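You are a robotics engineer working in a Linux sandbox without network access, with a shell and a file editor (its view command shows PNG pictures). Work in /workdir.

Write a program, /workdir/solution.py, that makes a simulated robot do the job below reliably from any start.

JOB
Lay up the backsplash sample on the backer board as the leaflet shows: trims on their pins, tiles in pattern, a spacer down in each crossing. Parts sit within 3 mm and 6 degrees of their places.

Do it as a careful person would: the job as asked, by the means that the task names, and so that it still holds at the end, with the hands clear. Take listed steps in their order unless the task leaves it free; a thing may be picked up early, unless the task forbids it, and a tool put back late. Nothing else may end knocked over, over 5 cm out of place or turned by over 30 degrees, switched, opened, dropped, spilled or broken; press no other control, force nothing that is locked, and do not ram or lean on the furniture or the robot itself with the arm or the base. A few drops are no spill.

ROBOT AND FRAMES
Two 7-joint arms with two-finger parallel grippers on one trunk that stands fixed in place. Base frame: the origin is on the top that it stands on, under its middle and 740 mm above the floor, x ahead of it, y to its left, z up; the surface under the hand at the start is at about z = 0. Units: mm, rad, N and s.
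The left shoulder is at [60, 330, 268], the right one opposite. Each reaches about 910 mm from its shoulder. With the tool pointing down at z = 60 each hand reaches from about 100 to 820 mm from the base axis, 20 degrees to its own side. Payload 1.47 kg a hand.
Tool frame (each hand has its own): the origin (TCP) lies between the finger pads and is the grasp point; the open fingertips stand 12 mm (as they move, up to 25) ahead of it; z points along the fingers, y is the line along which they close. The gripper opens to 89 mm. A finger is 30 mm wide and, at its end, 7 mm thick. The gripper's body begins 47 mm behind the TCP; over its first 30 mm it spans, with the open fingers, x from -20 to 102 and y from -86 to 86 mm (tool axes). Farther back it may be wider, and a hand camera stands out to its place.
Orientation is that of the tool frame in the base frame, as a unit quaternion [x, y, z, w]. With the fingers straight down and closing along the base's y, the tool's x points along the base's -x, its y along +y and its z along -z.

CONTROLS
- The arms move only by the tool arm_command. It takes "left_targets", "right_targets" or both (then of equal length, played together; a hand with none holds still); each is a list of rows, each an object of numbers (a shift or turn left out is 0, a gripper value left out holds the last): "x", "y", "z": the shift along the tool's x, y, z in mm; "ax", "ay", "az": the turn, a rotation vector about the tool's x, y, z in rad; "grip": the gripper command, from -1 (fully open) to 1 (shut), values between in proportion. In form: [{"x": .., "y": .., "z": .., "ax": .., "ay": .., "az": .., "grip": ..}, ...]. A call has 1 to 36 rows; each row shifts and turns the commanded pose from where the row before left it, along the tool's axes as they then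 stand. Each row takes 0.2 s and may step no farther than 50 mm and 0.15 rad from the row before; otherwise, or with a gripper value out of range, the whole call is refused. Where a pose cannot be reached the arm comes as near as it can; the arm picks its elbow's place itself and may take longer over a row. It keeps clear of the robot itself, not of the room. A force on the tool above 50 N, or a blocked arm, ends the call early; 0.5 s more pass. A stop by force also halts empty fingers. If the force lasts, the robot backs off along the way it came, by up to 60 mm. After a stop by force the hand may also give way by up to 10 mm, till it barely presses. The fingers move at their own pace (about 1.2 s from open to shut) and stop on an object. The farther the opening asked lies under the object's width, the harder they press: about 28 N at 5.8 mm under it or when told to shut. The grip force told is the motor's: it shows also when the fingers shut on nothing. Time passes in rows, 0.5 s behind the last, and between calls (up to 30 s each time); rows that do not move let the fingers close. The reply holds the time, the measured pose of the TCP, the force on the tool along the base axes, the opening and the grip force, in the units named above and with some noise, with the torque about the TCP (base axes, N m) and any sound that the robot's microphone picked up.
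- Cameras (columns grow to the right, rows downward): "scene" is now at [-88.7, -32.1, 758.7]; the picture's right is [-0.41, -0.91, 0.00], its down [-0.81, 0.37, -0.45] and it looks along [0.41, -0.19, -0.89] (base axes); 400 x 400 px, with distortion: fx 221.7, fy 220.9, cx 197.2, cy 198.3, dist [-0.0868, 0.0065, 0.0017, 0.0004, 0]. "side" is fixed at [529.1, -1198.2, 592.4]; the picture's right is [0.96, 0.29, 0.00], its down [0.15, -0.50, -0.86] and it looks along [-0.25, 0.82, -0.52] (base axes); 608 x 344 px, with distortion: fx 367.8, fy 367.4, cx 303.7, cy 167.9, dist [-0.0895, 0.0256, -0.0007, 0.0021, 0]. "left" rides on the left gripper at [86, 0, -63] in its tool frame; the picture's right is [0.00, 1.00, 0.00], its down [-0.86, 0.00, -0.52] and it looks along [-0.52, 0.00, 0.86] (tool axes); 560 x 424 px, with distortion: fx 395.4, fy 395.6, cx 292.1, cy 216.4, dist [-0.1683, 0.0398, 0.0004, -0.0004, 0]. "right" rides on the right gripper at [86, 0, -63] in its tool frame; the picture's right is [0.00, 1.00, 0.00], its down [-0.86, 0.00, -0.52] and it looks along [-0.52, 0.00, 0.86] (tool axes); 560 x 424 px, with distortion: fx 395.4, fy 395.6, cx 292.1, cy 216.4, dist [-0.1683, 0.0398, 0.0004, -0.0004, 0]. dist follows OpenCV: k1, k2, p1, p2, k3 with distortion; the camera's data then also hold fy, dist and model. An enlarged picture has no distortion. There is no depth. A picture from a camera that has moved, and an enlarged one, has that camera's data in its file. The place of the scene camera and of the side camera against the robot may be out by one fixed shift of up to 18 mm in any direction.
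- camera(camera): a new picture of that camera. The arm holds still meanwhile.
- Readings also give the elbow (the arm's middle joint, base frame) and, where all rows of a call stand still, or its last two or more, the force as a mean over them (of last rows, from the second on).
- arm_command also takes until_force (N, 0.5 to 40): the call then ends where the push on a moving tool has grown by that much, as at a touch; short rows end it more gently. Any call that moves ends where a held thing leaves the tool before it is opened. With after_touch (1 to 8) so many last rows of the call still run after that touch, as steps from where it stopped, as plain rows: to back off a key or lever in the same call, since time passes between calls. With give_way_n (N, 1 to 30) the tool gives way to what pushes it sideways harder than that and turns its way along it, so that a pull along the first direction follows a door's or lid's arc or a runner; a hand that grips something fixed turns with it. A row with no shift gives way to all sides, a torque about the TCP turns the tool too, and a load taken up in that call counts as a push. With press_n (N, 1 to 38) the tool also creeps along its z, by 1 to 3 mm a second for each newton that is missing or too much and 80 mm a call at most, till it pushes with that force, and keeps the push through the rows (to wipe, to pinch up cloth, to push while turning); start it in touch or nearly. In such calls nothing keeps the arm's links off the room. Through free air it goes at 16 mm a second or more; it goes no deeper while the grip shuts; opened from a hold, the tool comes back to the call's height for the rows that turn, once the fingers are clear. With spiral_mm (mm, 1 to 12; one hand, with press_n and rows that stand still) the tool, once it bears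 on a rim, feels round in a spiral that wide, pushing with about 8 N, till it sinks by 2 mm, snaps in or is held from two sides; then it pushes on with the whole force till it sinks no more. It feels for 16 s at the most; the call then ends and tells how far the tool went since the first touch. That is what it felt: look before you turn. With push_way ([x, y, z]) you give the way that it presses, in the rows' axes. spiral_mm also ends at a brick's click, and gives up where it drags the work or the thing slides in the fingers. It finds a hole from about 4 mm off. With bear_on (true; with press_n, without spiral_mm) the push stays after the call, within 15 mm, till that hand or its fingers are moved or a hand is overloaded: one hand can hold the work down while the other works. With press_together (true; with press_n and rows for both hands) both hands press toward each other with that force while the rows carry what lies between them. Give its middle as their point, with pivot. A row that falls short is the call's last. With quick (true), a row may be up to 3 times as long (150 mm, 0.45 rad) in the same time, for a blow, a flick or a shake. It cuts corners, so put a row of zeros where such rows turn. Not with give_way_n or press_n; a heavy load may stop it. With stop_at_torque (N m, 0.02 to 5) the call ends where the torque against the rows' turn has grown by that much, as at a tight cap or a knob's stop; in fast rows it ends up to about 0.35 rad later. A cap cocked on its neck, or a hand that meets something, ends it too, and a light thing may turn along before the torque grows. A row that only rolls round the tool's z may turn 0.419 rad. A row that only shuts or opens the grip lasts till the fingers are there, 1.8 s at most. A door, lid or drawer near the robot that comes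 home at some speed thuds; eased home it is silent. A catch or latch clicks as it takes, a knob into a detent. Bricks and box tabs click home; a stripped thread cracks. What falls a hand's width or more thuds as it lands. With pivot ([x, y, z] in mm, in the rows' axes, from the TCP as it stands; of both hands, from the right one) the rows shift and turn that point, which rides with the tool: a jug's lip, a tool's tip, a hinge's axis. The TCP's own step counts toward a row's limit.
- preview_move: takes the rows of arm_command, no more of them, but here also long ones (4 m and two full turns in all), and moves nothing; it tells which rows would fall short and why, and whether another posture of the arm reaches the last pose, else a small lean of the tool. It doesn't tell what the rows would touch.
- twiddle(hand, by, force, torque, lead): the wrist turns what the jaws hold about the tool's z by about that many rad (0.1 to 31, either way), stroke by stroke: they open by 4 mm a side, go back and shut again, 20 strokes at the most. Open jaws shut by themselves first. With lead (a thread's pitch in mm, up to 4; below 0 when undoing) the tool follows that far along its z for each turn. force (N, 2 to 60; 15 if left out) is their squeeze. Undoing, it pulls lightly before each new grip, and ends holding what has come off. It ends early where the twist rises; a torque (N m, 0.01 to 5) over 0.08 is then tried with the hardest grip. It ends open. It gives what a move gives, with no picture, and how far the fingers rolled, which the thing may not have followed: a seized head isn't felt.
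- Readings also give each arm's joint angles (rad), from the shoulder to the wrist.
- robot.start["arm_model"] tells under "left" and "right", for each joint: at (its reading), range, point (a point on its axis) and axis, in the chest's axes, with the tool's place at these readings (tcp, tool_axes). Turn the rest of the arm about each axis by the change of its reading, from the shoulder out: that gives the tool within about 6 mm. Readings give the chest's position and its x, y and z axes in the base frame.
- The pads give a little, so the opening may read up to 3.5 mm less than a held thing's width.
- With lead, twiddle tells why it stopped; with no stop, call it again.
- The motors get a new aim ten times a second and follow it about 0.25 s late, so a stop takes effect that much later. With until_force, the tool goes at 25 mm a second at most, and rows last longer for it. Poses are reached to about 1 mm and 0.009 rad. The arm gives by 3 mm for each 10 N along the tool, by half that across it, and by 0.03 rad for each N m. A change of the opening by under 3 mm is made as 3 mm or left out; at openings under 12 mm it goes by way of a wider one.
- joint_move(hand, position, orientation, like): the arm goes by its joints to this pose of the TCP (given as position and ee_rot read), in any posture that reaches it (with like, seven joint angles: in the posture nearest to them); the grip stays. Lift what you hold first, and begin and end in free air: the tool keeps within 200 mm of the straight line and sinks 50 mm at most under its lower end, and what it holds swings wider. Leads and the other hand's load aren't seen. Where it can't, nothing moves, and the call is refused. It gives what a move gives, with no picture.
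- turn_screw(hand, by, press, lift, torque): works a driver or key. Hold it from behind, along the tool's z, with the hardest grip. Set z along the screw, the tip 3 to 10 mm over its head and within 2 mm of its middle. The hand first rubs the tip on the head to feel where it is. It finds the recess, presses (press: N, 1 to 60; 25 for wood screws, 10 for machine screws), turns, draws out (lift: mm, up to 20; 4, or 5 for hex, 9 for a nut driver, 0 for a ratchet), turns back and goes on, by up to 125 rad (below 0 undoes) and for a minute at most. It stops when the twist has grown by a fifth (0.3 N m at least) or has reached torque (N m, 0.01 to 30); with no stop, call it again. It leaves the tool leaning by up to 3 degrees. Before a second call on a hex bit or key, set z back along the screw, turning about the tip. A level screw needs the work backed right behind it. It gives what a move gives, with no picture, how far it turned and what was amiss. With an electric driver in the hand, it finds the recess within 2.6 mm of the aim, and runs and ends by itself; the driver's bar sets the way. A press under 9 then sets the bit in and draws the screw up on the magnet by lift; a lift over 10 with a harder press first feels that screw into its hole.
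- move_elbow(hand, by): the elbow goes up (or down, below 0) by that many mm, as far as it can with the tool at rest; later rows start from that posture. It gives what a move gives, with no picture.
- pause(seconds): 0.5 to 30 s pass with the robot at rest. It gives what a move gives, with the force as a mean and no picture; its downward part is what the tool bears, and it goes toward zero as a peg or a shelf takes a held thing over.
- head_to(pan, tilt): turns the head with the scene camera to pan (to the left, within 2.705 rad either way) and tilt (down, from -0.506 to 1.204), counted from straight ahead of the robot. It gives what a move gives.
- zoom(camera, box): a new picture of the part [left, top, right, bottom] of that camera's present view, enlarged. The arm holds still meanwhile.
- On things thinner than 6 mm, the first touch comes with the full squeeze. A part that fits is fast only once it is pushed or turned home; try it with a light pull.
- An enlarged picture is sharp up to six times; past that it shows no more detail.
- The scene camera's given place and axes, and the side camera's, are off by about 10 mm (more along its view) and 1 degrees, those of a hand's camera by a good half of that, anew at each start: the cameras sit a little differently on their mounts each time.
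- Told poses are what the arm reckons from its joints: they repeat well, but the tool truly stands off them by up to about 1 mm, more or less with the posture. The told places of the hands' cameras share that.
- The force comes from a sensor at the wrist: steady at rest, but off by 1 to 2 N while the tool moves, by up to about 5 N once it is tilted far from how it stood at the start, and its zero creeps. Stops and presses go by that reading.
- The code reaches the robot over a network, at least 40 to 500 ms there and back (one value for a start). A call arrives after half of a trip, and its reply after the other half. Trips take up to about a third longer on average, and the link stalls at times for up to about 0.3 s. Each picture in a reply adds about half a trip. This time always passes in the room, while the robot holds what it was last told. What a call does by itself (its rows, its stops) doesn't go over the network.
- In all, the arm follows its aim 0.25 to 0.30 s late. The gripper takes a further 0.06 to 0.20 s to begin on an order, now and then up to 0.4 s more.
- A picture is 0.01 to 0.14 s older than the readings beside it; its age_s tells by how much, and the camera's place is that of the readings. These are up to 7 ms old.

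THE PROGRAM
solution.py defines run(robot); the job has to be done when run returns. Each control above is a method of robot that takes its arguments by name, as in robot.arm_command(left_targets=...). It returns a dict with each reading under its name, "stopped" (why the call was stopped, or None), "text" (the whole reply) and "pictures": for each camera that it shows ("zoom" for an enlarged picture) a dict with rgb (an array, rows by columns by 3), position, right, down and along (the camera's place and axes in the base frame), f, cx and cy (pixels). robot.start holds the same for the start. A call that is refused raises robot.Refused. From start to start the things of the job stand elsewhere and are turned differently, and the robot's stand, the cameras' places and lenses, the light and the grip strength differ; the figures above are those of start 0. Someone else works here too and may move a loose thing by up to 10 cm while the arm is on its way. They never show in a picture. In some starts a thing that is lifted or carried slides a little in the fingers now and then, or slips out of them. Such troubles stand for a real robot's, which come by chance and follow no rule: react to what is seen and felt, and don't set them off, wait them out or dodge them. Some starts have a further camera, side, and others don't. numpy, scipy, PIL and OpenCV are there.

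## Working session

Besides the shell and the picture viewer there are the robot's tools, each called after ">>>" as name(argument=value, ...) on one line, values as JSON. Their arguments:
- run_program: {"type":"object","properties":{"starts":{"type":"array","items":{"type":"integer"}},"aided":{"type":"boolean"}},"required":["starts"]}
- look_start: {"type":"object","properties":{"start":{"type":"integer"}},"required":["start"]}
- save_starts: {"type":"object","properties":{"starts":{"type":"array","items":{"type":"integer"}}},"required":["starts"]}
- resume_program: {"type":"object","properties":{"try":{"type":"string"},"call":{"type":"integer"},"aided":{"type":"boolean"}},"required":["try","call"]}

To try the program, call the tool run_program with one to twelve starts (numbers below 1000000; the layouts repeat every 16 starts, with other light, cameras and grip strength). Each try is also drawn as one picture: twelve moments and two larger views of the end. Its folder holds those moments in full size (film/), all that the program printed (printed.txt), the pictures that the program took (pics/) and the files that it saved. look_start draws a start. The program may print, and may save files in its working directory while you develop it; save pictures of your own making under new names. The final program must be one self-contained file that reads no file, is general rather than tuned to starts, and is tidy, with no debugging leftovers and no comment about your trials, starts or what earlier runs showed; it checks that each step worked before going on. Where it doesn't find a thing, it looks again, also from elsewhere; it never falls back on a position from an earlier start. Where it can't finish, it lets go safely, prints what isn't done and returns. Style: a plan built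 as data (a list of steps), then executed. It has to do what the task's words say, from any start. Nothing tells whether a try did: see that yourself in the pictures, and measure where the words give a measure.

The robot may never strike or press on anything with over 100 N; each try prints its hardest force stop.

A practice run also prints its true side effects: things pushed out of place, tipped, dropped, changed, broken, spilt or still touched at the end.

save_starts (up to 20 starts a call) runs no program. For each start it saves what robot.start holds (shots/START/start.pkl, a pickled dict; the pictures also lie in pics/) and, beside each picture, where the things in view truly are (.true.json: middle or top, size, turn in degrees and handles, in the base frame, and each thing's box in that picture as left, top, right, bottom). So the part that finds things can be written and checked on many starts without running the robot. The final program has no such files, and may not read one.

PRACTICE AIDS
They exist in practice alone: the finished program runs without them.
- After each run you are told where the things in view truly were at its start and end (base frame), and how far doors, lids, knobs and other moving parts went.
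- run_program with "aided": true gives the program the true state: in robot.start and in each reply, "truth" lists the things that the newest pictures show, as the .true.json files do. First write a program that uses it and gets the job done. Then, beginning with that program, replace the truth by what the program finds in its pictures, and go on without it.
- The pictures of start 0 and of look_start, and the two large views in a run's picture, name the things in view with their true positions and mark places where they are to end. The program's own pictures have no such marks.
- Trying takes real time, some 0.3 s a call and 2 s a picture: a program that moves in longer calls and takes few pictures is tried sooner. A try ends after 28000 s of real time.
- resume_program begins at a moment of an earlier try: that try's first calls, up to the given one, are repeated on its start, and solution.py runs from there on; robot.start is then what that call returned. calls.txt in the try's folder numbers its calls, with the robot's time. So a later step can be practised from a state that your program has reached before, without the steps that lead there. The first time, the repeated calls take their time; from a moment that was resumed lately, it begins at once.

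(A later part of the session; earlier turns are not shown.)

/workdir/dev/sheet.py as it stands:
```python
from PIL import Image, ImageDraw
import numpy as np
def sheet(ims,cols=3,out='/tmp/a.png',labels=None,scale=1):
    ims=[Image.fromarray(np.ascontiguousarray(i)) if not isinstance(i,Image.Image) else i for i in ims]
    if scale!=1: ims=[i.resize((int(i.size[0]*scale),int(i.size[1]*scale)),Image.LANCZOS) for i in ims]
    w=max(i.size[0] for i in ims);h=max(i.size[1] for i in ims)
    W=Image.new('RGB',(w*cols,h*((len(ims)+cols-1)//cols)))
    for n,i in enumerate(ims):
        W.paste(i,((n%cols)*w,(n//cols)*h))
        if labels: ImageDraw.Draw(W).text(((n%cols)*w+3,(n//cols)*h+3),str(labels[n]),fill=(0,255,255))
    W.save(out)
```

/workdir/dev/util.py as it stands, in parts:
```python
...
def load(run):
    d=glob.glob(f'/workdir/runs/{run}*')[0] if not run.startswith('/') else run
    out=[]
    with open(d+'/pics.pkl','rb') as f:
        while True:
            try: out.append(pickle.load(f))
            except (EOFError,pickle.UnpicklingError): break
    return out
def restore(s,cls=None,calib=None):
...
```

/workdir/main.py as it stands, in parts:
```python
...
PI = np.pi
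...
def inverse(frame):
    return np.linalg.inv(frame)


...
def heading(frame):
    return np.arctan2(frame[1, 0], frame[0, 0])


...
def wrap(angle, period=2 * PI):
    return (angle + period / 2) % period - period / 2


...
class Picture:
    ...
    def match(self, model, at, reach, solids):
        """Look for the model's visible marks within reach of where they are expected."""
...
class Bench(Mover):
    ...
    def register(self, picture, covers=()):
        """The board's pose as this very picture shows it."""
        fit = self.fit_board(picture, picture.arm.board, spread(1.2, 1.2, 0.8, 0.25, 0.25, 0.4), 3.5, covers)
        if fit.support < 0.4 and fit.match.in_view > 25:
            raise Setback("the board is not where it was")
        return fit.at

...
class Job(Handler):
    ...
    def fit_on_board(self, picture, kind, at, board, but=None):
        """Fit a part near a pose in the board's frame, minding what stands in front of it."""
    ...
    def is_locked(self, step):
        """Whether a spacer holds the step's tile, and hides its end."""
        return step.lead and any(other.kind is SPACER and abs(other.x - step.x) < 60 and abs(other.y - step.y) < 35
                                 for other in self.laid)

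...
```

```bash
cd /workdir && sed -n '970,1150p' runs/040_start624/log.txt | sed 's/ q \[[^]]*\]//; s/\[cpu [0-9.]*\]//' | cut -c1-170 | grep -av "fit_board\|Arm\|picture"
```

```text
[ 785.1 c557]    . arm_c r 1 (377.7,-291.8,99.8 y89.1) w 14.4 F [-0.6, -0.4, 0.0]   
[ 787.1 c558]    . arm_c r 1 (377.8,-291.8,99.8 y89.1) w 88.8 F [-0.7, -0.4, -0.1]   
[ 789.8 c559]    . joint r 0 (325.5,-273.0,170.4 y0.0) w 88.8 F [-0.9, -0.6, -0.4] dq 0.01  
[ 789.8 c559] enter 250 routes -> right cost -12.0 (325.2,-273.0,170.0 y0.0) 
[ 789.8 c560] note #134 green:0 white:0 blue :0 trim:0 space:6 
[ 794.5 c561]    . joint r 0 (282.2,-234.5,170.0 y149.9) w 88.8 F [-0.2, -0.4, 0.1] dq 0.01  
[ 794.5 c561] enter 250 routes -> right cost -12.0 (282.6,-234.7,170.0 y150.0) 
[ 794.5 c562] note #135 green:0 white:0 blue :0 trim:0 space:6 
[ 797.5 c563]    . arm_c r 4 (320.7,-311.9,170.1 y119.9) w 88.8 F [-0.4, -0.7, 0.3]   
[ 797.5 c563] enter 249 routes -> right cost -12.0 (320.9,-311.4,170.0 y120.0) 
[ 797.5 c564] note #136 green:0 white:0 blue :0 trim:0 space:6 
[ 804.0 c565]    . joint r 0 (439.9,-202.3,170.2 y-90.1) w 88.8 F [-0.2, -1.0, -0.1] dq 0.06  
[ 804.0 c565] enter 250 routes -> right cost -12.0 (439.9,-202.5,170.0 y-90.0) 
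[ 804.0 c566] note #137 green:0 white:0 blue :0 trim:0 space:6 
[ 804.0 c566] doubtful_steps DOUBT [] 
[ 807.3 c567]    . arm_c r 6 (453.2,-232.2,99.9 y-134.8) w 26.0 F [-0.4, -0.2, 0.0]   
[ 807.3 c568] enter 1152 routes -> right cost 0.7 (452.7,-231.8,100.0 y-134.9) (452.7,-231.8,37.1 y-134.9) (452.7,-231.8,82.1 y-134.9) (259.0,-220.3,82.1 y-135.8) (259.0,
[ 807.3 c569] note wanted (452.1,-231.8,0.0 y0.7) #138 green:0 white:0 blue :0 trim:0 space:6 
[ 816.3 c570]    . arm_c r 36 (452.6,-231.6,99.8 y142.2) w 26.0 F [-0.4, -0.5, -0.2]   
[ 818.1 c571]    . arm_c r 5 (453.1,-232.4,99.6 y-179.2) w 26.0 F [-0.3, -0.8, -0.3]   
[ 818.1 c572] enter 192 routes -> right cost 0.7 (452.1,-231.8,100.0 y-179.3) (452.1,-231.8,37.1 y-179.3) (452.1,-231.8,82.1 y-179.3) (259.0,-220.3,82.1 y179.2) (259.0,-2
[ 819.3 c573]    . arm_c r 1 (452.2,-232.2,64.9 y-179.3) w 26.0 F [-0.5, -0.9, -0.8]   
[ 819.3 c574] note wanted (452.3,-231.7,0.0 y-0.0) #139 green:0 white:0 blue :0 trim:0 space:6 
[ 822.7 c575]    . arm_c r 10 (453.0,-231.8,37.6 y-179.4) w 26.0 F [-0.3, -0.6, 0.0] {'until_force': 5}  
[ 822.7 c575] feel_down by 28.0 short 0.5 
[ 824.8 c576]    . arm_c r 1 (452.8,-231.8,37.3 y-179.4) w 14.0 F [-0.5, -0.5, -0.1]   
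[ 824.8 c576] pick_up spacer (452.3,-231.7,0.0 y-0.0) hold (0.0,0.0,37.3 y180.0) w 14.0 
[ 829.5 c577]    . arm_c r 20 (259.6,-220.7,81.9 y179.2) w 14.0 F [0.2, -0.3, -0.1]   
[ 831.0 c578]    . arm_c r 1 (259.1,-221.0,64.1 y179.2) w 14.0 F [-0.6, -0.6, -0.3] {'until_force': 10}  
[ 831.0 c579] in_hand #140 hold (0.9,0.0,37.3 y-179.2) 42/43 pin30 
[ 831.0 c579] line_up goal (260.6,-219.8,49.6 y179.8) from (259.1,-221.0,64.1 y179.2) 
[ 832.4 c580]    . arm_c r 1 (260.7,-220.5,61.4 y179.7) w 14.0 F [-0.3, -0.6, 0.2]   
[ 833.4 c581]    . arm_c r 1 (261.3,-219.4,61.2 y179.7) w 14.0 F [-0.5, -0.6, 0.1]   
[ 835.2 c582]    . arm_c r 6 (261.0,-219.3,49.8 y179.7) w 14.0 F [-0.5, -0.7, 0.4] {'until_force': 7} STOP stopped in row 6 (right hand): the force on the tool changed by
[ 835.2 c582] feel_down by 15.0 short 3.2 
[ 836.9 c583]    . arm_c r 1 (261.1,-219.3,49.7 y179.7) w 18.1 F [-0.4, -0.7, -0.1]   
[ 837.9 c584]    . arm_c r 1 (260.8,-220.4,73.2 y179.7) w 18.1 F [-0.3, -0.5, 0.0]   
[ 837.9 c585] gauge #141 spacer (-54.3,-42.0,12.0 y-0.2) 73/76 pin40 
[ 837.9 c585] finish ----- left spacer over row 1 
[ 837.9 c585] lay ===== left spacer over row 1: (-54.3,-42.0,12.0 y-0.2) misfit 0.53 
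[ 841.7 c586]    . arm_c r 1 (261.3,-219.8,99.8 y179.7) w 18.1 F [-0.3, -0.5, -0.3]   
[ 844.2 c587]    . joint r 0 (346.4,-508.5,253.7 y43.1 tilt0.4,-0.8) w 18.1 F [-0.2, -0.8, 0.3] dq 0.01  
[ 846.8 c588]    . joint r 0 (25.0,-728.2,400.6 y-95.1) w 18.1 F [-0.4, -0.8, 0.0] dq 0.06  
[ 847.9 c589]    . arm_c l 1 (25.2,728.3,399.9 y94.8) w 26.5 F [0.8, -1.3, 0.8]   
[ 850.5 c590]    . joint l 0 (492.2,505.6,392.2 y-28.5) w 26.5 F [0.4, -0.9, 0.7] dq 0.08  
[ 853.6 c591]    . joint l 0 (399.0,-76.5,370.3 y-151.3) w 26.5 F [0.7, -1.1, 0.7] dq 0.04  
[ 855.1 c592]    . joint l 0 (464.7,-155.5,99.8 y-151.3) w 26.5 F [0.9, -1.2, 0.2] dq 0.01  
[ 855.1 c593] enter 960 routes -> left cost 1.0 (464.4,-156.4,100.0 y-151.4) (464.4,-156.4,37.1 y-151.4) (464.4,-156.4,82.1 y-151.4) (257.7,-329.0,82.1 y-135.8) (257.7,-3
[ 855.1 c594] note wanted (466.5,-156.6,0.0 y73.1) #142 green:0 white:0 blue :0 trim:0 space:5 
[ 858.6 c595]    . arm_c l 6 (466.2,-157.1,100.0 y163.1) w 26.5 F [0.7, -1.4, 1.0]   
[ 858.6 c596] enter 192 routes -> left cost 1.0 (466.5,-156.6,100.0 y163.1) (466.5,-156.6,37.1 y163.1) (466.5,-156.6,82.1 y163.1) (257.7,-329.0,82.1 y179.2) (257.7,-329.0
[ 860.0 c597]    . arm_c l 1 (466.2,-156.5,64.9 y163.1) w 26.5 F [0.7, -1.4, 0.6]   
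[ 860.0 c598] note wanted (466.4,-156.3,0.0 y72.6) #143 green:0 white:0 blue :0 trim:0 space:5 
[ 863.3 c599]    . arm_c l 10 (466.3,-156.4,36.9 y163.1) w 26.5 F [0.5, -1.5, 0.7] {'until_force': 5}  
[ 863.3 c599] feel_down by 28.0 short -0.2 
[ 865.4 c600]    . arm_c l 1 (466.0,-156.2,37.6 y163.1) w 14.0 F [0.7, -1.3, 0.9]   
[ 865.4 c600] pick_up spacer (466.4,-156.3,0.0 y72.6) hold (-0.0,0.0,37.6 y90.0) w 14.0 
[ 870.5 c601]    . arm_c l 22 (257.0,-328.9,81.6 y179.3) w 14.0 F [0.7, -1.5, 0.8]   
[ 872.0 c602]    . arm_c l 1 (257.4,-328.9,63.8 y179.3) w 14.0 F [0.8, -1.5, 1.1] {'until_force': 10}  
[ 872.0 c603] in_hand #144 hold (0.5,0.1,37.6 y90.6) 44/44 pin31 
[ 872.0 c603] line_up goal (258.7,-327.7,49.7 y179.4) from (257.4,-328.9,63.8 y179.3) 
[ 873.4 c604]    . arm_c l 1 (258.1,-327.2,62.0 y179.3) w 14.0 F [0.7, -1.5, 1.0]   
[ 874.3 c605]    . arm_c l 1 (259.0,-327.5,61.6 y179.3) w 14.0 F [0.5, -1.4, 1.1]   
[ 876.3 c606]    . arm_c l 6 (259.0,-328.0,50.3 y179.3) w 14.0 F [1.0, -0.2, 5.4] {'until_force': 7}  
[ 876.3 c606] feel_down by 15.0 short 3.6 
[ 878.4 c607]    . arm_c l 1 (259.0,-328.0,50.3 y179.3) w 18.1 F [0.6, -1.4, 1.2]   
[ 879.4 c608]    . arm_c l 1 (259.0,-328.4,71.1 y179.3) w 18.1 F [0.6, -1.4, 1.6]   
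[ 879.4 c609] gauge #145 spacer (55.0,-41.6,12.0 y-0.1) 56/57 pin25 
[ 879.4 c609] finish ----- right spacer over row 1 
[ 879.4 c609] lay ===== right spacer over row 1: (55.0,-41.6,12.0 y-0.1) misfit 0.98 
[ 881.7 c610]    . arm_c l 1 (258.0,-328.0,99.3 y179.3) w 18.1 F [0.7, -1.5, 1.2]   
[ 883.7 c611]    . arm_c l 1 (258.7,-327.8,99.1 y179.3) w 26.0 F [0.6, -1.2, 1.0]   
[ 886.9 c612]    . joint l 0 (269.1,-156.8,120.2 y179.1) w 26.0 F [0.7, -1.6, 1.1] dq 0.03  
[ 891.6 c613]    . joint l 0 (115.3,-120.6,99.5 y0.7) w 26.0 F [0.5, -1.3, 1.0] dq 0.12  
[ 891.6 c614] enter 768 routes -> left cost 0.7 (115.7,-120.9,100.0 y0.6) (115.7,-120.9,37.1 y0.6) (115.7,-120.9,82.1 y0.6) (312.8,-220.8,82.1 y-0.8) (312.8,-220.8,64.1 y
[ 891.6 c615] note wanted (116.7,-120.7,0.0 y0.9) #146 green:0 white:0 blue :0 trim:0 space:4 
[ 893.4 c616]    . arm_c l 1 (117.0,-120.4,99.4 y0.6) w 26.0 F [0.5, -1.3, 1.1]   
[ 893.4 c617] enter 192 routes -> left cost 0.7 (116.7,-120.7,100.0 y0.9) (116.7,-120.7,37.1 y0.9) (116.7,-120.7,82.1 y0.9) (312.8,-220.8,82.1 y-0.8) (312.8,-220.8,64.1 y
[ 894.5 c618]    . arm_c l 1 (116.8,-120.7,64.9 y0.6) w 26.0 F [0.0, -1.1, 1.0]   
[ 894.5 c619] note wanted (117.0,-120.9,0.0 y1.3) #147 green:0 white:0 blue :0 trim:0 space:4 
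[ 897.8 c620]    . arm_c l 10 (117.0,-120.8,37.6 y0.9) w 26.0 F [0.4, -1.3, 1.0] {'until_force': 5}  
[ 897.8 c620] feel_down by 28.0 short 0.5 
[ 899.6 c621]    . arm_c l 1 (117.0,-120.8,37.5 y0.9) w 14.0 F [0.6, -1.3, 1.3]   
[ 899.6 c621] pick_up spacer (117.0,-120.9,0.0 y1.3) hold (-0.0,0.0,37.5 y-0.0) w 14.0 
[ 905.1 c622]    . arm_c l 24 (313.1,-220.2,82.1 y-0.5) w 14.0 F [0.6, -1.2, 0.8]   
[ 906.6 c623]    . arm_c l 1 (313.3,-220.4,63.6 y-0.5) w 14.0 F [0.8, -1.4, 1.1] {'until_force': 10}  
[ 906.6 c624] in_hand #148 hold (1.0,0.4,37.5 y2.3) 27/28 pin14 
[ 908.0 c625]    . arm_c l 1 (317.0,-221.3,64.3 y1.3) w 14.0 F [0.6, -1.5, 1.2]   
[ 908.0 c626] in_hand #149 hold (0.9,0.7,37.5 y1.5) 28/28 pin15 
[ 908.0 c626] line_up goal (315.9,-221.0,49.7 y0.4) from (317.0,-221.3,64.3 y1.3) 
[ 909.4 c627]    . arm_c l 1 (315.6,-220.9,61.9 y0.5) w 14.0 F [0.4, -1.5, 1.2]   
[ 911.3 c628]    . arm_c l 6 (316.5,-221.3,49.1 y0.5) w 14.0 F [-0.2, 0.6, 6.7] {'until_force': 7}  
[ 911.3 c628] feel_down by 15.0 short 2.4 
[ 912.9 c629]    . arm_c l 1 (316.5,-221.5,49.0 y0.5) w 18.1 F [0.9, -1.4, 1.2]   
[ 914.0 c630]    . arm_c l 1 (316.2,-220.4,70.5 y0.5) w 18.1 F [0.6, -1.5, 1.2]   
[ 914.0 c631] gauge #150 spacer (-53.3,11.3,12.0 y-1.3) 45/51 pin22 
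[ 914.0 c631] finish ----- left spacer over row 2 
[ 914.0 c631] lay ===== left spacer over row 2: (-53.3,11.3,12.0 y-1.3) misfit 0.52 
[ 915.6 c632]    . arm_c l 1 (316.0,-220.2,99.6 y0.5) w 18.1 F [0.6, -1.4, 1.3]   
[ 917.4 c633]    . joint l 0 (274.8,-129.1,370.5 y0.3) w 18.1 F [0.8, -1.6, 1.0] dq 0.01  
[ 920.3 c634]    . joint l 0 (522.5,235.7,383.1 y32.0 tilt-0.5,0.4) w 18.1 F [0.7, -1.4, 1.4] dq 0.42  
[ 923.6 c635]    . joint l 0 (384.9,621.2,393.5 y63.3 tilt-0.6,0.6) w 18.1 F [0.9, -1.6, 1.0] dq 0.05  
[ 925.7 c636]    . joint l 0 (24.9,727.9,399.7 y94.9) w 18.1 F [1.0, -1.5, 1.1] dq 0.06  
[ 926.9 c637]    . arm_c r 1 (25.3,-728.4,400.0 y-94.9) w 26.0 F [0.0, -0.8, -0.2]   
[ 929.6 c638]    . joint r 0 (472.9,-466.3,99.0 y73.2) w 26.0 F [-0.4, -0.7, -0.3] dq 0.04  
[ 929.6 c639] enter 576 routes -> right cost 0.8 (473.1,-466.8,100.0 y73.0) (473.1,-466.8,37.1 y73.0) (473.1,-466.8,82.1 y73.0) (312.2,-329.2,82.1 y89.2) (312.2,-329.2,64
[ 929.6 c640] note wanted (472.4,-466.9,0.0 y73.1) #151 green:0 white:0 blue :0 trim:0 space:3 
[ 931.4 c641]    . arm_c r 1 (473.0,-466.6,99.5 y72.9) w 26.0 F [-0.3, -1.1, 0.0]   
[ 931.4 c642] enter 192 routes -> right cost 0.8 (472.4,-466.9,100.0 y73.1) (472.4,-466.9,37.1 y73.1) (472.4,-466.9,82.1 y73.1) (312.2,-329.2,82.1 y89.2) (312.2,-329.2,64
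[ 932.5 c643]    . arm_c r 1 (472.5,-467.1,65.0 y72.9) w 26.0 F [-0.1, -0.6, -0.5]   
[ 932.5 c644] note wanted (472.4,-467.0,0.0 y72.9) #152 green:0 white:0 blue :0 trim:0 space:3 
[ 935.8 c645]    . arm_c r 10 (472.4,-466.5,37.6 y72.9) w 26.0 F [-0.4, -0.8, 0.0] {'until_force': 5}  
[ 935.8 c645] feel_down by 28.0 short 0.5 
[ 937.9 c646]    . arm_c r 1 (472.4,-466.5,37.7 y72.9) w 14.0 F [-0.4, -0.9, 0.1]   
[ 937.9 c646] pick_up spacer (472.4,-467.0,0.0 y72.9) hold (0.0,0.0,37.7 y-0.0) w 14.0 
[ 943.0 c647]    . arm_c r 22 (311.9,-329.5,81.5 y89.2) w 14.0 F [0.0, -0.8, -0.2]   
[ 944.5 c648]    . arm_c r 1 (312.2,-329.7,64.1 y89.2) w 14.0 F [-0.3, -0.6, -0.3] {'until_force': 10}  
[ 944.5 c649] in_hand #153 hold (0.8,0.1,37.7 y0.0) 35/44 pin23 
[ 945.9 c650]    . arm_c r 1 (313.2,-327.3,66.5 y88.7) w 14.0 F [-0.4, -0.5, -0.3]   
[ 945.9 c651] in_hand #154 hold (0.5,0.2,37.7 y0.1) 42/44 pin28 
[ 945.9 c651] line_up goal (312.6,-327.2,50.8 y88.8) from (313.2,-327.3,66.5 y88.7) 
[ 947.3 c652]    . arm_c r 1 (312.8,-327.5,62.9 y88.7) w 14.0 F [-0.3, -0.8, -0.1]   
[ 948.6 c653]    . arm_c r 6 (312.7,-327.5,59.1 y88.7) w 14.0 F [-0.3, -0.7, 0.3] {'until_force': 7} STOP stopped in row 3 (right hand): the force on the tool changed by 
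[ 948.6 c653] feel_down by 15.0 short 11.3 
[ 949.8 c654]    . arm_c r 2 (313.4,-327.7,66.0 y88.7) w 14.0 F [-0.3, -0.5, -0.1]   
[ 949.8 c655] in_hand #155 hold (1.1,0.3,37.7 y0.8) 43/45 pin31 
[ 949.8 c655] line_up goal (312.7,-326.6,50.8 y89.5) from (313.4,-327.7,66.0 y88.7) 
[ 951.2 c656]    . arm_c r 1 (312.6,-326.4,62.6 y89.5) w 14.0 F [0.1, -0.6, -0.2]   
[ 952.6 c657]    . arm_c r 6 (312.7,-326.4,59.1 y89.5) w 14.0 F [-0.4, -1.0, 0.7] {'until_force': 7} STOP stopped in row 3 (right hand): the force on the tool changed by 
[ 952.6 c657] feel_down by 15.0 short 11.3 
[ 953.8 c658]    . arm_c r 2 (313.1,-326.9,65.4 y89.5) w 14.0 F [-0.4, -0.5, -0.1]   
[ 953.8 c659] in_hand #156 hold (0.8,0.2,37.7 y0.9) 41/45 pin29 
[ 953.8 c659] line_up goal (312.5,-326.8,51.1 y89.7) from (313.1,-326.9,65.4 y89.5) 
[ 955.4 c660]    . arm_c r 1 (313.0,-328.3,63.1 y89.5) w 14.0 F [-0.4, -0.7, -0.4]   
[ 956.3 c661]    . arm_c r 1 (313.1,-328.2,63.1 y89.5) w 14.0 F [-0.5, -0.8, -0.5]   
[ 957.6 c662]    . arm_c r 6 (311.7,-327.8,59.1 y89.5) w 14.0 F [0.0, -0.6, 0.6] {'until_force': 7} STOP stopped in row 3 (right hand): the force on the tool changed by a
[ 957.6 c662] feel_down by 15.0 short 11.0 
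[ 958.8 c663]    . arm_c r 2 (312.4,-326.9,65.4 y89.5) w 14.0 F [-0.3, -0.8, 0.0]   
[ 958.8 c664] in_hand #157 hold (1.3,-0.1,37.7 y0.8) 36/43 pin25 
[ 958.8 c664] line_up goal (312.9,-326.2,51.6 y89.5) from (312.4,-326.9,65.4 y89.5) 
[ 960.2 c665]    . arm_c r 1 (313.1,-325.4,63.7 y89.5) w 14.0 F [-0.3, -0.9, -0.3]   
```

```bash
cd /workdir && cat dev/show.py dev/util.py; grep -a "picture #" runs/040_start624/log.txt | awk '{print $1,$2,$3,$4,$5}' | sed -n '125,165p' | tr '\n' ';'
```

```text
import sys; sys.path.insert(0,'/workdir/dev')
from util import *
# usage: show.py run:n run:n ... ; draws known loose parts
ims=[];lab=[];C={}
for a in sys.argv[1:]:
    run,n=a.split(':'); run=run if '_' in run else glob.glob(f'/workdir/runs/*_start{run}')[-1].split('/')[-1]
    if run not in C: C[run]={s['n']:s for s in load(run)}
    for k in n.split(','):
        b,pic=restore(C[run][int(k)]); nxt=C[run].get(int(k)+1,C[run][int(k)]); K={x.name:x for x in (*KINDS,*FALLEN.values())}
        items=[(K[nm].body.at(at),(255,0,255)) for nm,at,_ in nxt['loose']]+[(s,(0,255,255)) for s in b.tall[2:]]
        ims.append(draw(pic,items)); lab.append(f'{run[-3:]} #{k}')
sheet(ims,cols=min(3,len(ims)),out='/tmp/v.png',labels=lab)
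import sys,pickle,time,json,glob; sys.path[:0]=['/workdir','/workdir/dev']
from main import *
import main
from sheet import sheet
np.set_printoptions(precision=2,suppress=True,linewidth=220)
def P(T):
    if T is None: return 'None'
    return f"({T[0,3]:.1f},{T[1,3]:.1f},{T[2,3]:.1f} y{np.degrees(heading(T)):.1f})"
class FakeRobot:
    def __init__(s,n): s.start=pickle.load(open(f'/workdir/shots/{n}/start.pkl','rb'))
def draw(pic,items,scale=1.0,base=None):
    im=cv2.resize(pic.rgb,None,fx=scale,fy=scale,interpolation=cv2.INTER_CUBIC) if base is None else base
    for it,col in items:
        if isinstance(it,Solid):
            sk=outline(it,(0,0,0),2); f=np.einsum('nfk,nk->nf',sk[:,2:4],pic.eye-sk[:,0])>0
            px=pic.pixels(sk[f[:,0]!=f[:,1],0])
        elif isinstance(it,Fit):
            for p in it.match.pixels: cv2.circle(im,tuple(np.rint(((p+.5)*scale-.5)*4).astype(int)),3,(255,255,0),-1,cv2.LINE_AA,2)
            px=pic.pixels(apply(it.at,it.match.points))
        else: px=pic.pixels(it)
        for p in px: cv2.circle(im,tuple(np.rint(((p+.5)*scale-.5)*4).astype(int)),3,col,-1,cv2.LINE_AA,2)
    return im
def load(run):
    d=glob.glob(f'/workdir/runs/{run}*')[0] if not run.startswith('/') else run
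    out=[]
    with open(d+'/pics.pkl','rb') as f:
        while True:
            try: out.append(pickle.load(f))
            except (EOFError,pickle.UnpicklingError): break
    return out
def restore(s,cls=None,calib=None):
    b=(cls or getattr(main,'Job',Bench))(FakeRobot(0))
    arm=b.arms[s['side']=='right']
    c=calib or s
    arm.tool,arm.opening,arm.mount,arm.grey,arm.board=s['tool'],s['opening'],c['mount'],c['grey'],c['armboard']
    arm.aim=arm.tool; arm.angles=s['angles']
    b.board,b.leaflet=c['board'],c['leaflet']
    if b.leaflet is not None: b.tall+=[CARD.at(b.leaflet),CARD_FOOT.at(b.leaflet)]
    if b.board is not None:
        b.cells=apply(b.board,lattice(np.arange(-600,601,40),np.arange(-440,441,40),(0,))); b.is_table=np.zeros(len(b.cells),bool)
    K={k.name:k for k in (*KINDS,*FALLEN.values())}; S={t.name:t for t in PLAN}
    S.update({f'row {t.name[-1]}, {t.name[:-9]}':t for t in PLAN})
    b.loose=[Part(K[n],at,d) for n,at,d in s['loose']]; b.laid={S[n]:at for n,at in s['laid'].items()}
    if s.get('worktop') is not None: b.add_to_worktop(s['worktop'])
    elif b.leaflet is not None:
        b.add_to_worktop(b.board_points(b.board))
        for p in b.loose: b.add_to_worktop(apply(p.at,p.kind.footprint(0)))
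    b.active=arm; b.is_surveyed=bool(b.laid) or s["n"]>19
    pic=Picture(dict(s['shot'],rgb=cv2.imdecode(s['png'],1)),arm); pic.n=s['n']
    return b,pic
[ 742.7 c524] picture #125;[ 745.8 c528] picture #126;[ 762.4 c534] picture #127;[ 771.0 c542] picture #128;[ 776.7 c547] picture #129;[ 778.3 c549] picture #130;[ 779.7 c551] picture #131;[ 781.0 c553] picture #132;[ 783.6 c556] picture #133;[ 789.8 c560] picture #134;[ 794.5 c562] picture #135;[ 797.5 c564] picture #136;[ 804.0 c566] picture #137;[ 807.3 c569] picture #138;[ 819.3 c574] picture #139;[ 831.0 c579] picture #140;[ 837.9 c585] picture #141;[ 855.1 c594] picture #142;[ 860.0 c598] picture #143;[ 872.0 c603] picture #144;[ 879.4 c609] picture #145;[ 891.6 c615] picture #146;[ 894.5 c619] picture #147;[ 906.6 c624] picture #148;[ 908.0 c626] picture #149;[ 914.0 c631] picture #150;[ 929.6 c640] picture #151;[ 932.5 c644] picture #152;[ 944.5 c649] picture #153;[ 945.9 c651] picture #154;[ 949.8 c655] picture #155;[ 953.8 c659] picture #156;[ 958.8 c664] picture #157;[ 962.8 c668] picture #158;[ 966.7 c672] picture #159;[ 970.6 c676] picture #160;[ 974.5 c680] picture #161;[ 978.4 c684] picture #162;[ 982.4 c688] picture #163;[1004.2 c699] picture #164 right;[1008.9 c701] picture #165 right;
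```

```bash
cd /workdir && python3 dev/show.py 040_start624:134,137,145,148,149,150,153,164,165
```

```text
(no output)
```

View /tmp/v.png

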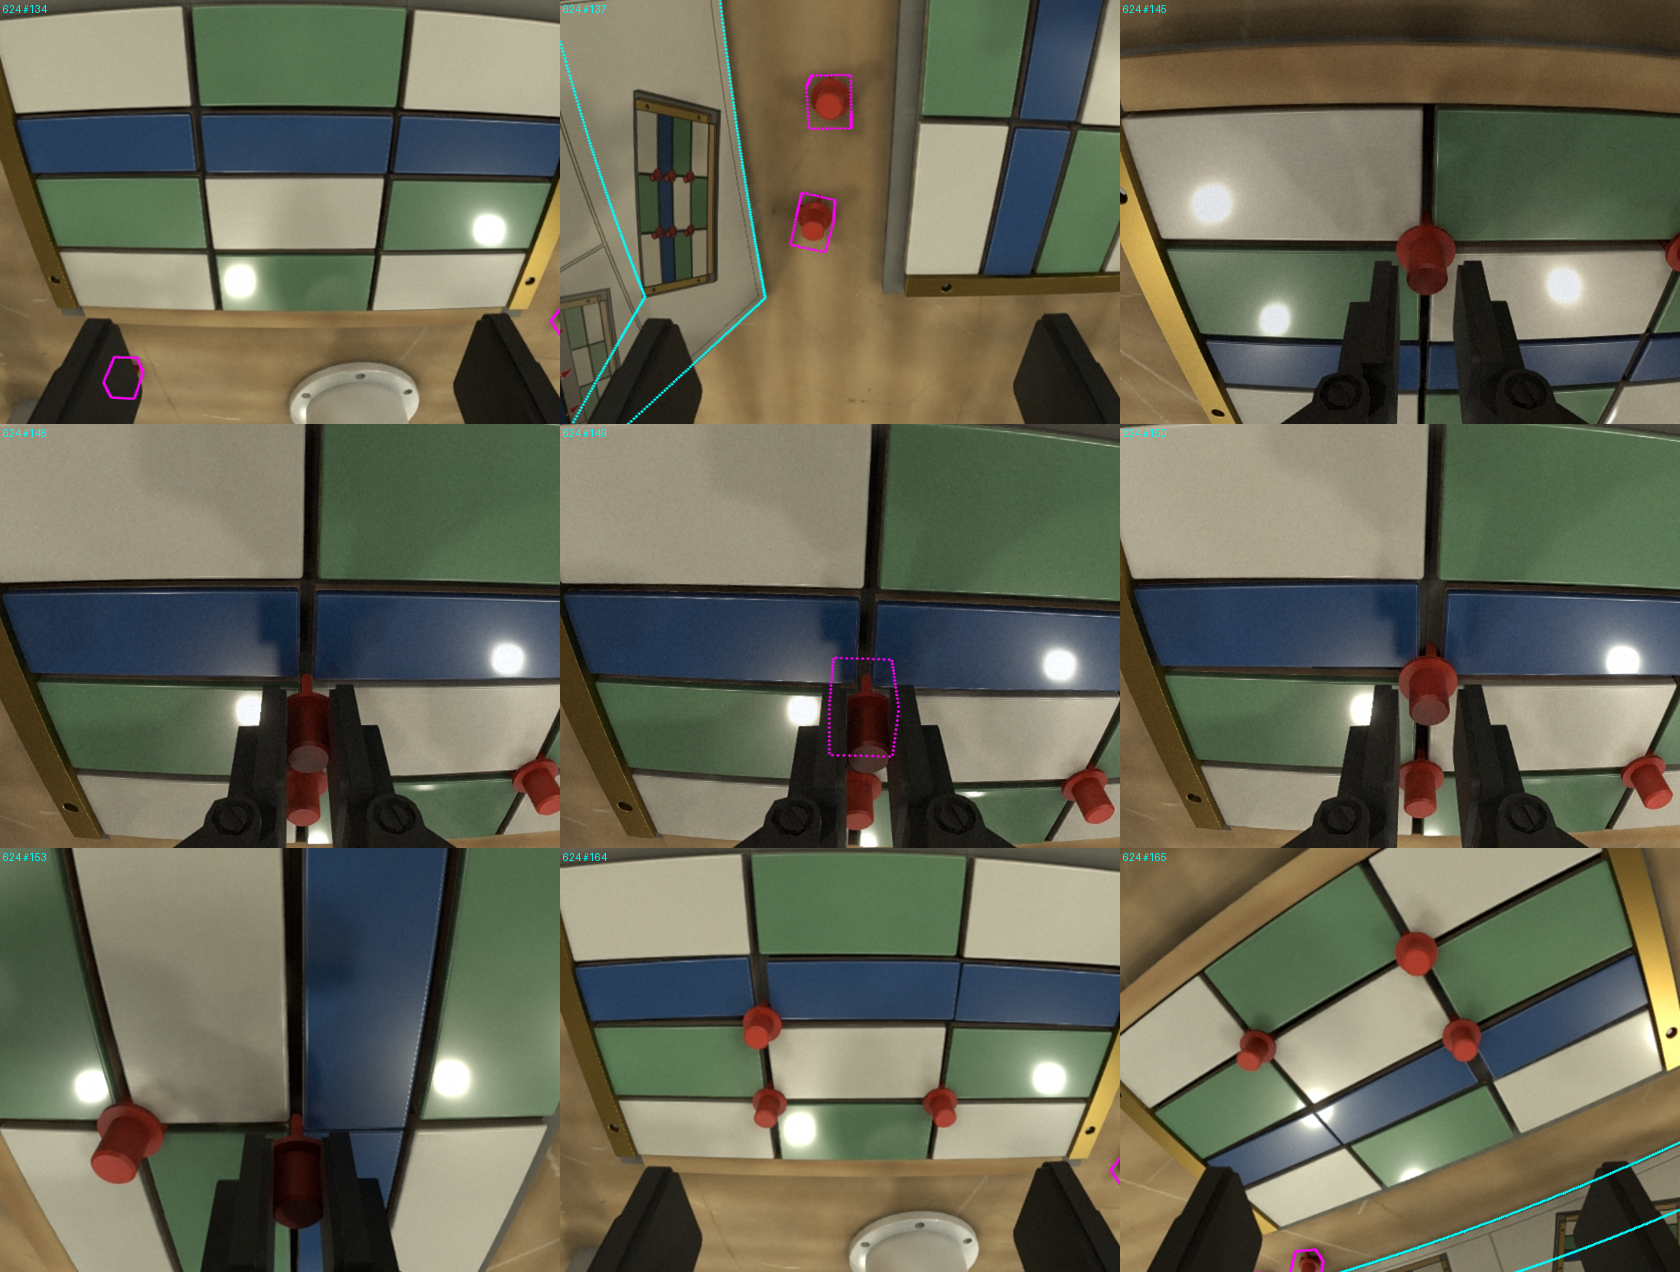

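```bash
cd /workdir && export OMP_NUM_THREADS=1 && cat > dev/locked_eval.py <<'E'
"""Fits of tiles beside spacers in the look-over pictures of logged runs."""
import sys,re,os; sys.path.insert(0,'/workdir/dev')
from util import *
from multiprocessing import Pool
cv2.setNumThreads(1)
def one(d):
    out=[]
    for s in load(d):
        if not any('spacer' in n for n in s['laid']): continue
        z=s['tool'][2,3]
        if not (160<z<180): continue
        b,pic=restore(s)
        try: board=b.register(pic)
        except Setback: continue
        for step,at in b.laid.items():
            if not b.is_locked(step): continue
            fit=b.fit_on_board(pic,step.kind,at,board,but=step)
            now=inverse(board)@fit.at
            out.append((d[-12:],s['n'],step.name,fit.hits,fit.match.in_view,fit.pinning,*(now-step.place)[:2,3],np.degrees(wrap(heading(now),PI)),*(at-step.place)[:2,3],np.degrees(wrap(heading(at),PI)),sum('spacer' in n for n in s['laid'])))
    return out
runs=[d for p in sys.argv[1:] for d in sorted(glob.glob(f'/workdir/runs/{p}_*')) if os.path.exists(d+'/pics.pkl')]
with Pool(2) as p: R=sum(p.map(one,runs,1),[])
pickle.dump(R,open('/tmp/locked.pkl','wb')); print(len(runs),len(R))
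E
time python3 dev/locked_eval.py 036 037 038 040
cat > /tmp/le.py <<'E'
import pickle,numpy as np
np.set_printoptions(precision=2,suppress=True,linewidth=200)
R=pickle.load(open('/tmp/locked.pkl','rb'))
G=[r for r in R if '624' not in r[0]]
for lo,hi in((0,0),(1,3),(4,6),(7,10),(11,99)):
    A=np.array([r[3:] for r in G if lo<=r[5]<=hi and r[3]>20],float)
    print(lo,hi,len(A),'|du|',np.percentile(abs(A[:,3]),[50,90,99,100]),'|dv|',np.percentile(abs(A[:,4]),[50,90,99,100]),'yaw',np.percentile(abs(A[:,5]),[50,90,99,100]))
print('big:')
for r in G:
    if r[3]>20 and r[5]>3 and max(np.hypot(r[6],r[7]),abs(r[8]))>2.2: print(r[:6],np.array(r[6:]))
print('624:')
for r in [r for r in R if '624' in r[0] and r[2].startswith('middle blue')][:12]: print(r[:6],np.array(r[6:]))
E
python3 /tmp/le.py | head -70
```

```text
42 2353
0 0 185 |du| [0.41 6.11 6.55 6.58] |dv| [0.25 0.8  2.26 3.11] yaw [0.23 0.61 1.2  2.23]
1 3 294 |du| [0.6  1.37 3.95 6.28] |dv| [0.27 0.64 1.22 1.41] yaw [0.22 0.64 1.48 1.76]
4 6 295 |du| [0.83 1.83 2.91 3.67] |dv| [0.39 1.73 2.2  2.88] yaw [0.2  0.68 1.82 2.99]
7 10 350 |du| [0.62 1.6  2.87 3.2 ] |dv| [0.34 1.14 2.33 2.7 ] yaw [0.24 0.71 1.96 2.71]
11 99 717 |du| [0.43 1.41 2.7  3.75] |dv| [0.33 0.85 2.01 3.91] yaw [0.22 0.55 0.98 2.18]
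big:
('036_start312', 167, 'left white tile of row 4', np.int64(44), 63, np.int64(7)) [-1.78  1.39 -1.87 -0.78  0.41 -0.11  6.  ]
('036_start312', 168, 'left white tile of row 4', np.int64(48), 70, np.int64(16)) [-0.3   3.58 -0.04 -0.78  0.41 -0.11  6.  ]
('036_start312', 168, 'right white tile of row 4', np.int64(32), 32, np.int64(6)) [ 3.67  0.72 -0.34 -0.16  0.57  0.39  6.  ]
('036_start313', 155, 'left white tile of row 1', np.int64(35), 37, np.int64(5)) [-1.81 -1.51  0.03 -0.81  0.39 -0.05  5.  ]
('036_start313', 155, 'right white tile of row 1', np.int64(35), 35, np.int64(6)) [ 1.13 -2.06  0.29  0.68  0.12  0.3   5.  ]
('036_start313', 163, 'left white tile of row 1', np.int64(36), 37, np.int64(6)) [-1.6  -1.54 -0.04 -0.81  0.39 -0.05  6.  ]
('036_start313', 163, 'right white tile of row 1', np.int64(35), 35, np.int64(6)) [ 1.26 -2.08  0.23  0.68  0.12  0.3   6.  ]
('036_start315', 585, 'left white tile of row 4', np.int64(41), 41, np.int64(13)) [-2.83 -0.44 -0.   -0.5   0.14  0.61  5.  ]
('036_start315', 586, 'left blue liner of row 3', np.int64(56), 65, np.int64(4)) [-2.23  1.68 -0.17 -0.41 -0.03  0.28  5.  ]
('036_start315', 586, 'middle blue liner of row 3', np.int64(36), 54, np.int64(6)) [ 1.52  1.8  -1.8   0.06  0.59  0.18  5.  ]
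('036_start315', 588, 'left white tile of row 1', np.int64(33), 39, np.int64(5)) [-1.88 -2.12 -0.15 -0.52  0.23 -0.15  5.  ]
('036_start315', 591, 'left white tile of row 4', np.int64(78), 78, np.int64(14)) [-2.33 -0.01  0.36 -0.5   0.14  0.61  5.  ]
('036_start315', 592, 'left white tile of row 4', np.int64(42), 42, np.int64(13)) [-2.86 -0.39 -0.04 -0.5   0.14  0.61  5.  ]
('036_start315', 593, 'left blue liner of row 3', np.int64(58), 65, np.int64(4)) [-1.98  1.89  0.05 -0.41 -0.03  0.28  5.  ]
('036_start315', 593, 'middle blue liner of row 3', np.int64(36), 52, np.int64(6)) [ 2.18  2.2  -2.46  0.06  0.59  0.18  5.  ]
('036_start315', 595, 'left white tile of row 1', np.int64(33), 40, np.int64(5)) [-1.9  -2.09 -0.15 -0.52  0.23 -0.15  5.  ]
('036_start315', 598, 'left white tile of row 1', np.int64(33), 39, np.int64(5)) [-1.96 -2.08 -0.12 -0.52  0.23 -0.15  5.  ]
('036_start315', 604, 'left white tile of row 4', np.int64(42), 42, np.int64(13)) [-2.77 -0.39 -0.07 -0.5   0.14  0.61  5.  ]
('036_start315', 605, 'left blue liner of row 3', np.int64(51), 65, np.int64(4)) [-2.04  1.71  0.03 -0.41 -0.03  0.28  5.  ]
('036_start315', 605, 'middle blue liner of row 3', np.int64(38), 52, np.int64(4)) [ 2.02  2.14 -2.99  0.06  0.59  0.18  5.  ]
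('036_start315', 607, 'left white tile of row 1', np.int64(33), 40, np.int64(5)) [-1.91 -2.17 -0.09 -0.52  0.23 -0.15  5.  ]
('036_start315', 608, 'right white tile of row 1', np.int64(40), 41, np.int64(6)) [ 2.23  0.38  0.4   0.    0.47 -0.11  5.  ]
('036_start315', 615, 'left white tile of row 4', np.int64(76), 77, np.int64(13)) [-2.32  0.12  0.45 -0.5   0.14  0.61  6.  ]
('036_start316', 162, 'right white tile of row 1', np.int64(34), 34, np.int64(6)) [ 1.92 -1.77 -0.55  0.34  0.16  0.01  6.  ]
('036_start316', 162, 'left white tile of row 1', np.int64(34), 35, np.int64(6)) [-1.44 -2.27  0.16 -0.66 -0.68  0.06  6.  ]
('036_start316', 163, 'left white tile of row 1', np.int64(25), 26, np.int64(5)) [-2.43 -2.12  0.33 -0.66 -0.68  0.06  6.  ]
('036_start317', 151, 'right white tile of row 1', np.int64(33), 35, np.int64(5)) [ 1.35 -2.19 -0.28  0.79  0.09  0.29  5.  ]
('036_start317', 157, 'right white tile of row 1', np.int64(33), 34, np.int64(7)) [ 1.9  -2.11  0.2   0.79  0.09  0.29  6.  ]
('036_start318', 184, 'left white tile of row 1', np.int64(37), 37, np.int64(7)) [-1.57 -2.24  0.19 -0.72 -0.53  0.2   6.  ]
('036_start318', 185, 'right white tile of row 4', np.int64(49), 60, np.int64(8)) [2.81 2.05 2.16 0.03 0.31 0.24 6.  ]
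('036_start319', 184, 'left white tile of row 1', np.int64(35), 35, np.int64(6)) [-1.42 -1.83 -0.64 -0.43  0.35 -0.42  6.  ]
('036_start319', 185, 'right white tile of row 1', np.int64(41), 46, np.int64(7)) [2.16 0.65 0.23 0.35 0.33 0.11 6.  ]
('036_start319', 185, 'right white tile of row 4', np.int64(59), 59, np.int64(13)) [ 2.47  1.05  0.56 -0.45  0.8   0.27  6.  ]
('037_start309', 196, 'left white tile of row 1', np.int64(35), 35, np.int64(6)) [-1.21 -2.88  0.65  0.73 -0.67  0.2   6.  ]
('037_start309', 197, 'left white tile of row 4', np.int64(51), 51, np.int64(13)) [-2.41 -0.17 -0.24 -0.77 -0.33 -0.17  6.  ]
('037_start309', 199, 'left white tile of row 1', np.int64(53), 53, np.int64(22)) [ 0.11 -2.68  0.64  0.73 -0.67  0.2   6.  ]
('037_start315', 146, 'right white tile of row 1', np.int64(36), 36, np.int64(7)) [ 1.13 -2.19 -0.14  0.47 -0.21 -0.08  6.  ]
('037_start315', 147, 'right white tile of row 1', np.int64(40), 66, np.int64(6)) [ 2.9  -0.16  0.05  0.47 -0.21 -0.08  6.  ]
('037_start315', 147, 'right green tile of row 2', np.int64(42), 43, np.int64(4)) [2.31 0.22 0.58 0.07 0.26 0.16 6.  ]
('037_start315', 147, 'right white tile of row 4', np.int64(46), 46, np.int64(14)) [ 2.96  0.13 -0.14  0.7   0.46 -0.14  6.  ]
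('037_start320', 152, 'right white tile of row 4', np.int64(42), 64, np.int64(8)) [ 2.7   0.52 -0.84  0.83  0.   -0.08  6.  ]
('037_start320', 153, 'right white tile of row 4', np.int64(72), 73, np.int64(13)) [ 2.23  0.52 -0.44  0.83  0.   -0.08  6.  ]
('037_start321', 167, 'right white tile of row 1', np.int64(36), 36, np.int64(6)) [ 1.2  -2.23 -0.4   0.47 -0.16  0.06  6.  ]
('037_start322', 161, 'left white tile of row 1', np.int64(54), 54, np.int64(25)) [-0.09 -2.3  -0.4   0.18  0.27  0.66  6.  ]
('037_start322', 162, 'right white tile of row 1', np.int64(39), 39, np.int64(14)) [2.5  0.6  0.15 0.74 0.61 0.42 6.  ]
('037_start322', 162, 'right white tile of row 4', np.int64(42), 60, np.int64(8)) [ 2.73  0.77  0.59 -0.64  0.56  0.53  6.  ]
('037_start322', 163, 'right white tile of row 4', np.int64(51), 72, np.int64(11)) [ 2.13  1.12  0.86 -0.64  0.56  0.53  6.  ]
('037_start323', 148, 'left white tile of row 1', np.int64(39), 40, np.int64(6)) [-1.87 -1.31  1.81 -0.61 -0.09 -0.09  6.  ]
('037_start323', 149, 'right white tile of row 4', np.int64(42), 64, np.int64(8)) [ 2.4   0.09  0.27 -0.37  0.13  0.03  6.  ]
('037_start323', 151, 'right white tile of row 4', np.int64(31), 37, np.int64(10)) [ 2.4   0.23  0.44 -0.37  0.13  0.03  6.  ]
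('037_start324', 149, 'left white tile of row 1', np.int64(36), 36, np.int64(7)) [-1.26 -2.7   0.46 -0.51 -0.38  0.23  6.  ]
('037_start324', 149, 'right white tile of row 1', np.int64(35), 35, np.int64(7)) [ 1.27 -2.41 -0.19  0.06 -0.17  0.31  6.  ]
('037_start324', 150, 'right white tile of row 1', np.int64(40), 56, np.int64(6)) [ 3.06 -0.16  0.14  0.06 -0.17  0.31  6.  ]
('037_start324', 150, 'right white tile of row 4', np.int64(55), 55, np.int64(13)) [ 2.5   0.74  0.3  -0.07  0.59  0.3   6.  ]
('037_start325', 168, 'right white tile of row 1', np.int64(52), 52, np.int64(14)) [2.36 0.15 0.32 0.11 0.13 0.2  6.  ]
('037_start325', 168, 'right white tile of row 4', np.int64(46), 63, np.int64(9)) [ 1.49  2.46 -2.71  0.06  0.58 -0.    6.  ]
('037_start326', 150, 'left white tile of row 1', np.int64(36), 36, np.int64(6)) [-1.15 -2.04  0.03 -0.11 -0.14 -0.04  6.  ]
('037_start326', 151, 'right white tile of row 4', np.int64(58), 65, np.int64(8)) [ 2.3   0.99  1.11 -0.01  0.19  0.12  6.  ]
('037_start331', 149, 'middle green tile of row 4', np.int64(26), 31, np.int64(10)) [ 2.21 -0.34  0.64  0.61 -0.43  0.26  6.  ]
('038_start327', 157, 'left white tile of row 4', np.int64(64), 64, np.int64(9)) [-2.66  0.68 -0.53 -0.82  0.47  0.01  6.  ]
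('038_start327', 158, 'left white tile of row 1', np.int64(37), 37, np.int64(13)) [-2.7   0.43  0.19 -0.76  0.6   0.12  6.  ]
('038_start327', 158, 'left white tile of row 4', np.int64(63), 63, np.int64(11)) [-3.75  0.5  -0.19 -0.82  0.47  0.01  6.  ]
('038_start328', 161, 'right white tile of row 4', np.int64(42), 58, np.int64(8)) [ 2.62  0.35  0.02  0.72  0.42 -0.05  6.  ]
('038_start329', 150, 'right white tile of row 4', np.int64(48), 78, np.int64(13)) [ 0.83  2.33 -2.18 -0.1  -0.62  0.08  6.  ]
real	0m39.718s
user	1m12.182s
sys	0m1.693s
```

```bash
cd /workdir && cat > /tmp/le2.py <<'E'
import pickle,numpy as np,collections
np.set_printoptions(precision=1,suppress=True,linewidth=200)
R=pickle.load(open('/tmp/locked.pkl','rb'))
print('624:')
for r in [r for r in R if '624' in r[0] and r[2].startswith('middle blue')][:8]: print(r[1],int(r[3]),r[4],int(r[5]),np.array(r[6:]))
# groups of consecutive pictures
groups=collections.defaultdict(lambda:collections.defaultdict(list)); last={}
for r in R:
    g,n=last.get(r[0],(0,-9))
    if r[1]>n+1: g+=1
    last[r[0]]=(g,r[1]); groups[(r[0],g)][r[2]].append(r)
print(len(groups),'groups')
for thr in (2.2,2.5,2.8):
  for pin in (3,):
    bad=[]
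    for k,T in groups.items():
        for name,rs in T.items():
            m=lambda r:max(np.hypot(r[6],r[7]),abs(r[8]))
            doubted=any(m(r)>thr and r[4]>30 and r[5]>pin for r in rs)
            cleared=any(m(r)<=thr and r[3]>20 and r[5]>pin for r in rs)
            if doubted and not cleared: bad.append((k[0][-3:],k[1],name[:-9][:12],name[-1],round(min(m(r) for r in rs if r[5]>pin),1)))
    print(thr,pin,len([b for b in bad if b[0]!='624']),bad[:40])
E
python3 /tmp/le2.py | sed 's/np.float64//g' | cut -c1-1800
```

```text
624:
164 77 77 9 [ 3.5  0.7  0.9  0.  -1.1  0.5  3. ]
165 65 69 5 [ 4.   1.1  1.   0.  -1.1  0.5  3. ]
166 59 74 6 [ 3.7 -0.1  1.   0.  -1.1  0.5  3. ]
167 45 46 8 [ 4.2  0.5  0.7  0.  -1.1  0.5  3. ]
180 77 78 9 [ 3.4  1.   1.2  0.  -1.1  0.5  3. ]
181 49 49 10 [ 3.2  1.4  1.4  0.  -1.1  0.5  3. ]
182 76 77 8 [ 3.3  0.9  1.3  0.  -1.1  0.5  3. ]
195 68 71 9 [ 3.4  1.4  1.9  0.  -1.1  0.5  3. ]
67 groups
2.2 3 13 [('312', 1, 'left white t', '4', (2.3)), ('315', 1, 'left blue li', '3', (2.8)), ('315', 3, 'left blue li', '3', (2.7)), ('315', 6, 'left blue li', '3', (2.7)), ('315', 7, 'right white ', '1', (2.3)), ('309', 1, 'left white t', '1', (2.7)), ('315', 1, 'right green ', '2', (2.3)), ('324', 1, 'right white ', '1', (2.7)), ('327', 1, 'left white t', '4', (2.7)), ('357', 1, 'right white ', '1', (2.3)), ('612', 1, 'left white t', '1', (2.3)), ('613', 1, 'left white t', '1', (2.3)), ('618', 3, 'left white t', '1', (2.4)), ('624', 1, 'middle blue ', '3', (3.5)), ('624', 2, 'middle blue ', '3', (3.4)), ('624', 2, 'left white t', '1', (2.8)), ('624', 3, 'middle blue ', '3', (3.7)), ('624', 4, 'middle blue ', '3', (3.9)), ('624', 5, 'middle blue ', '3', (4.1)), ('624', 6, 'middle blue ', '3', (4.3)), ('624', 7, 'middle blue ', '3', (4.5)), ('624',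 8, 'middle blue ', '3', (4.8)), ('624', 9, 'middle blue ', '3', (4.8)), ('624', 9, 'left white t', '1', (2.6))]
2.5 3 6 [('315', 1, 'left blue li', '3', (2.8)), ('315', 3, 'left blue li', '3', (2.7)), ('315', 6, 'left blue li', '3', (2.7)), ('309', 1, 'left white t', '1', (2.7)), ('324', 1, 'right white ', '1', (2.7)), ('327', 1, 'left white t', '4', (2.7)), ('624', 1, 'middle blue ', '3', (3.5)), ('624', 2, 'middle blue ', '3', (3.4)), ('624', 2, 'left white t', '1', (2.8)), ('624', 3, 'middle blue ', '3', (3.7)), ('624', 4, 'middle blue ', '3', (3.9)), ('624', 5, 'middle blue ', '3', (4.1)), ('624', 6, 'middle blue ', '3', (4.3)), ('624', 7, 'middle blue ', '3', (4.5)), ('624', 8, 'middle blue ', '3', (4.8)), ('624', 9, 'middle blue ', '3', (4.8)), ('624', 9, 'left white t', '1', (2.6))]
2.8 3 0 [('624', 1, 'middle blue ', '3', (3.5)), ('624', 2, 'middle blue ', '3', (3.4)), ('624', 3, 'middle blue ', '3', (3.7)), ('624', 4, 'middle blue ', '3', (3.9)), ('624', 5, 'middle blue ', '3', (4.1)), ('624', 6, 'middle blue ', '3', (4.3)), ('624', 7, 'middle blue ', '3', (4.5)), ('624', 8, 'middle blue ', '3', (4.8)), ('624', 9, 'middle blue ', '3', (4.8))]
```

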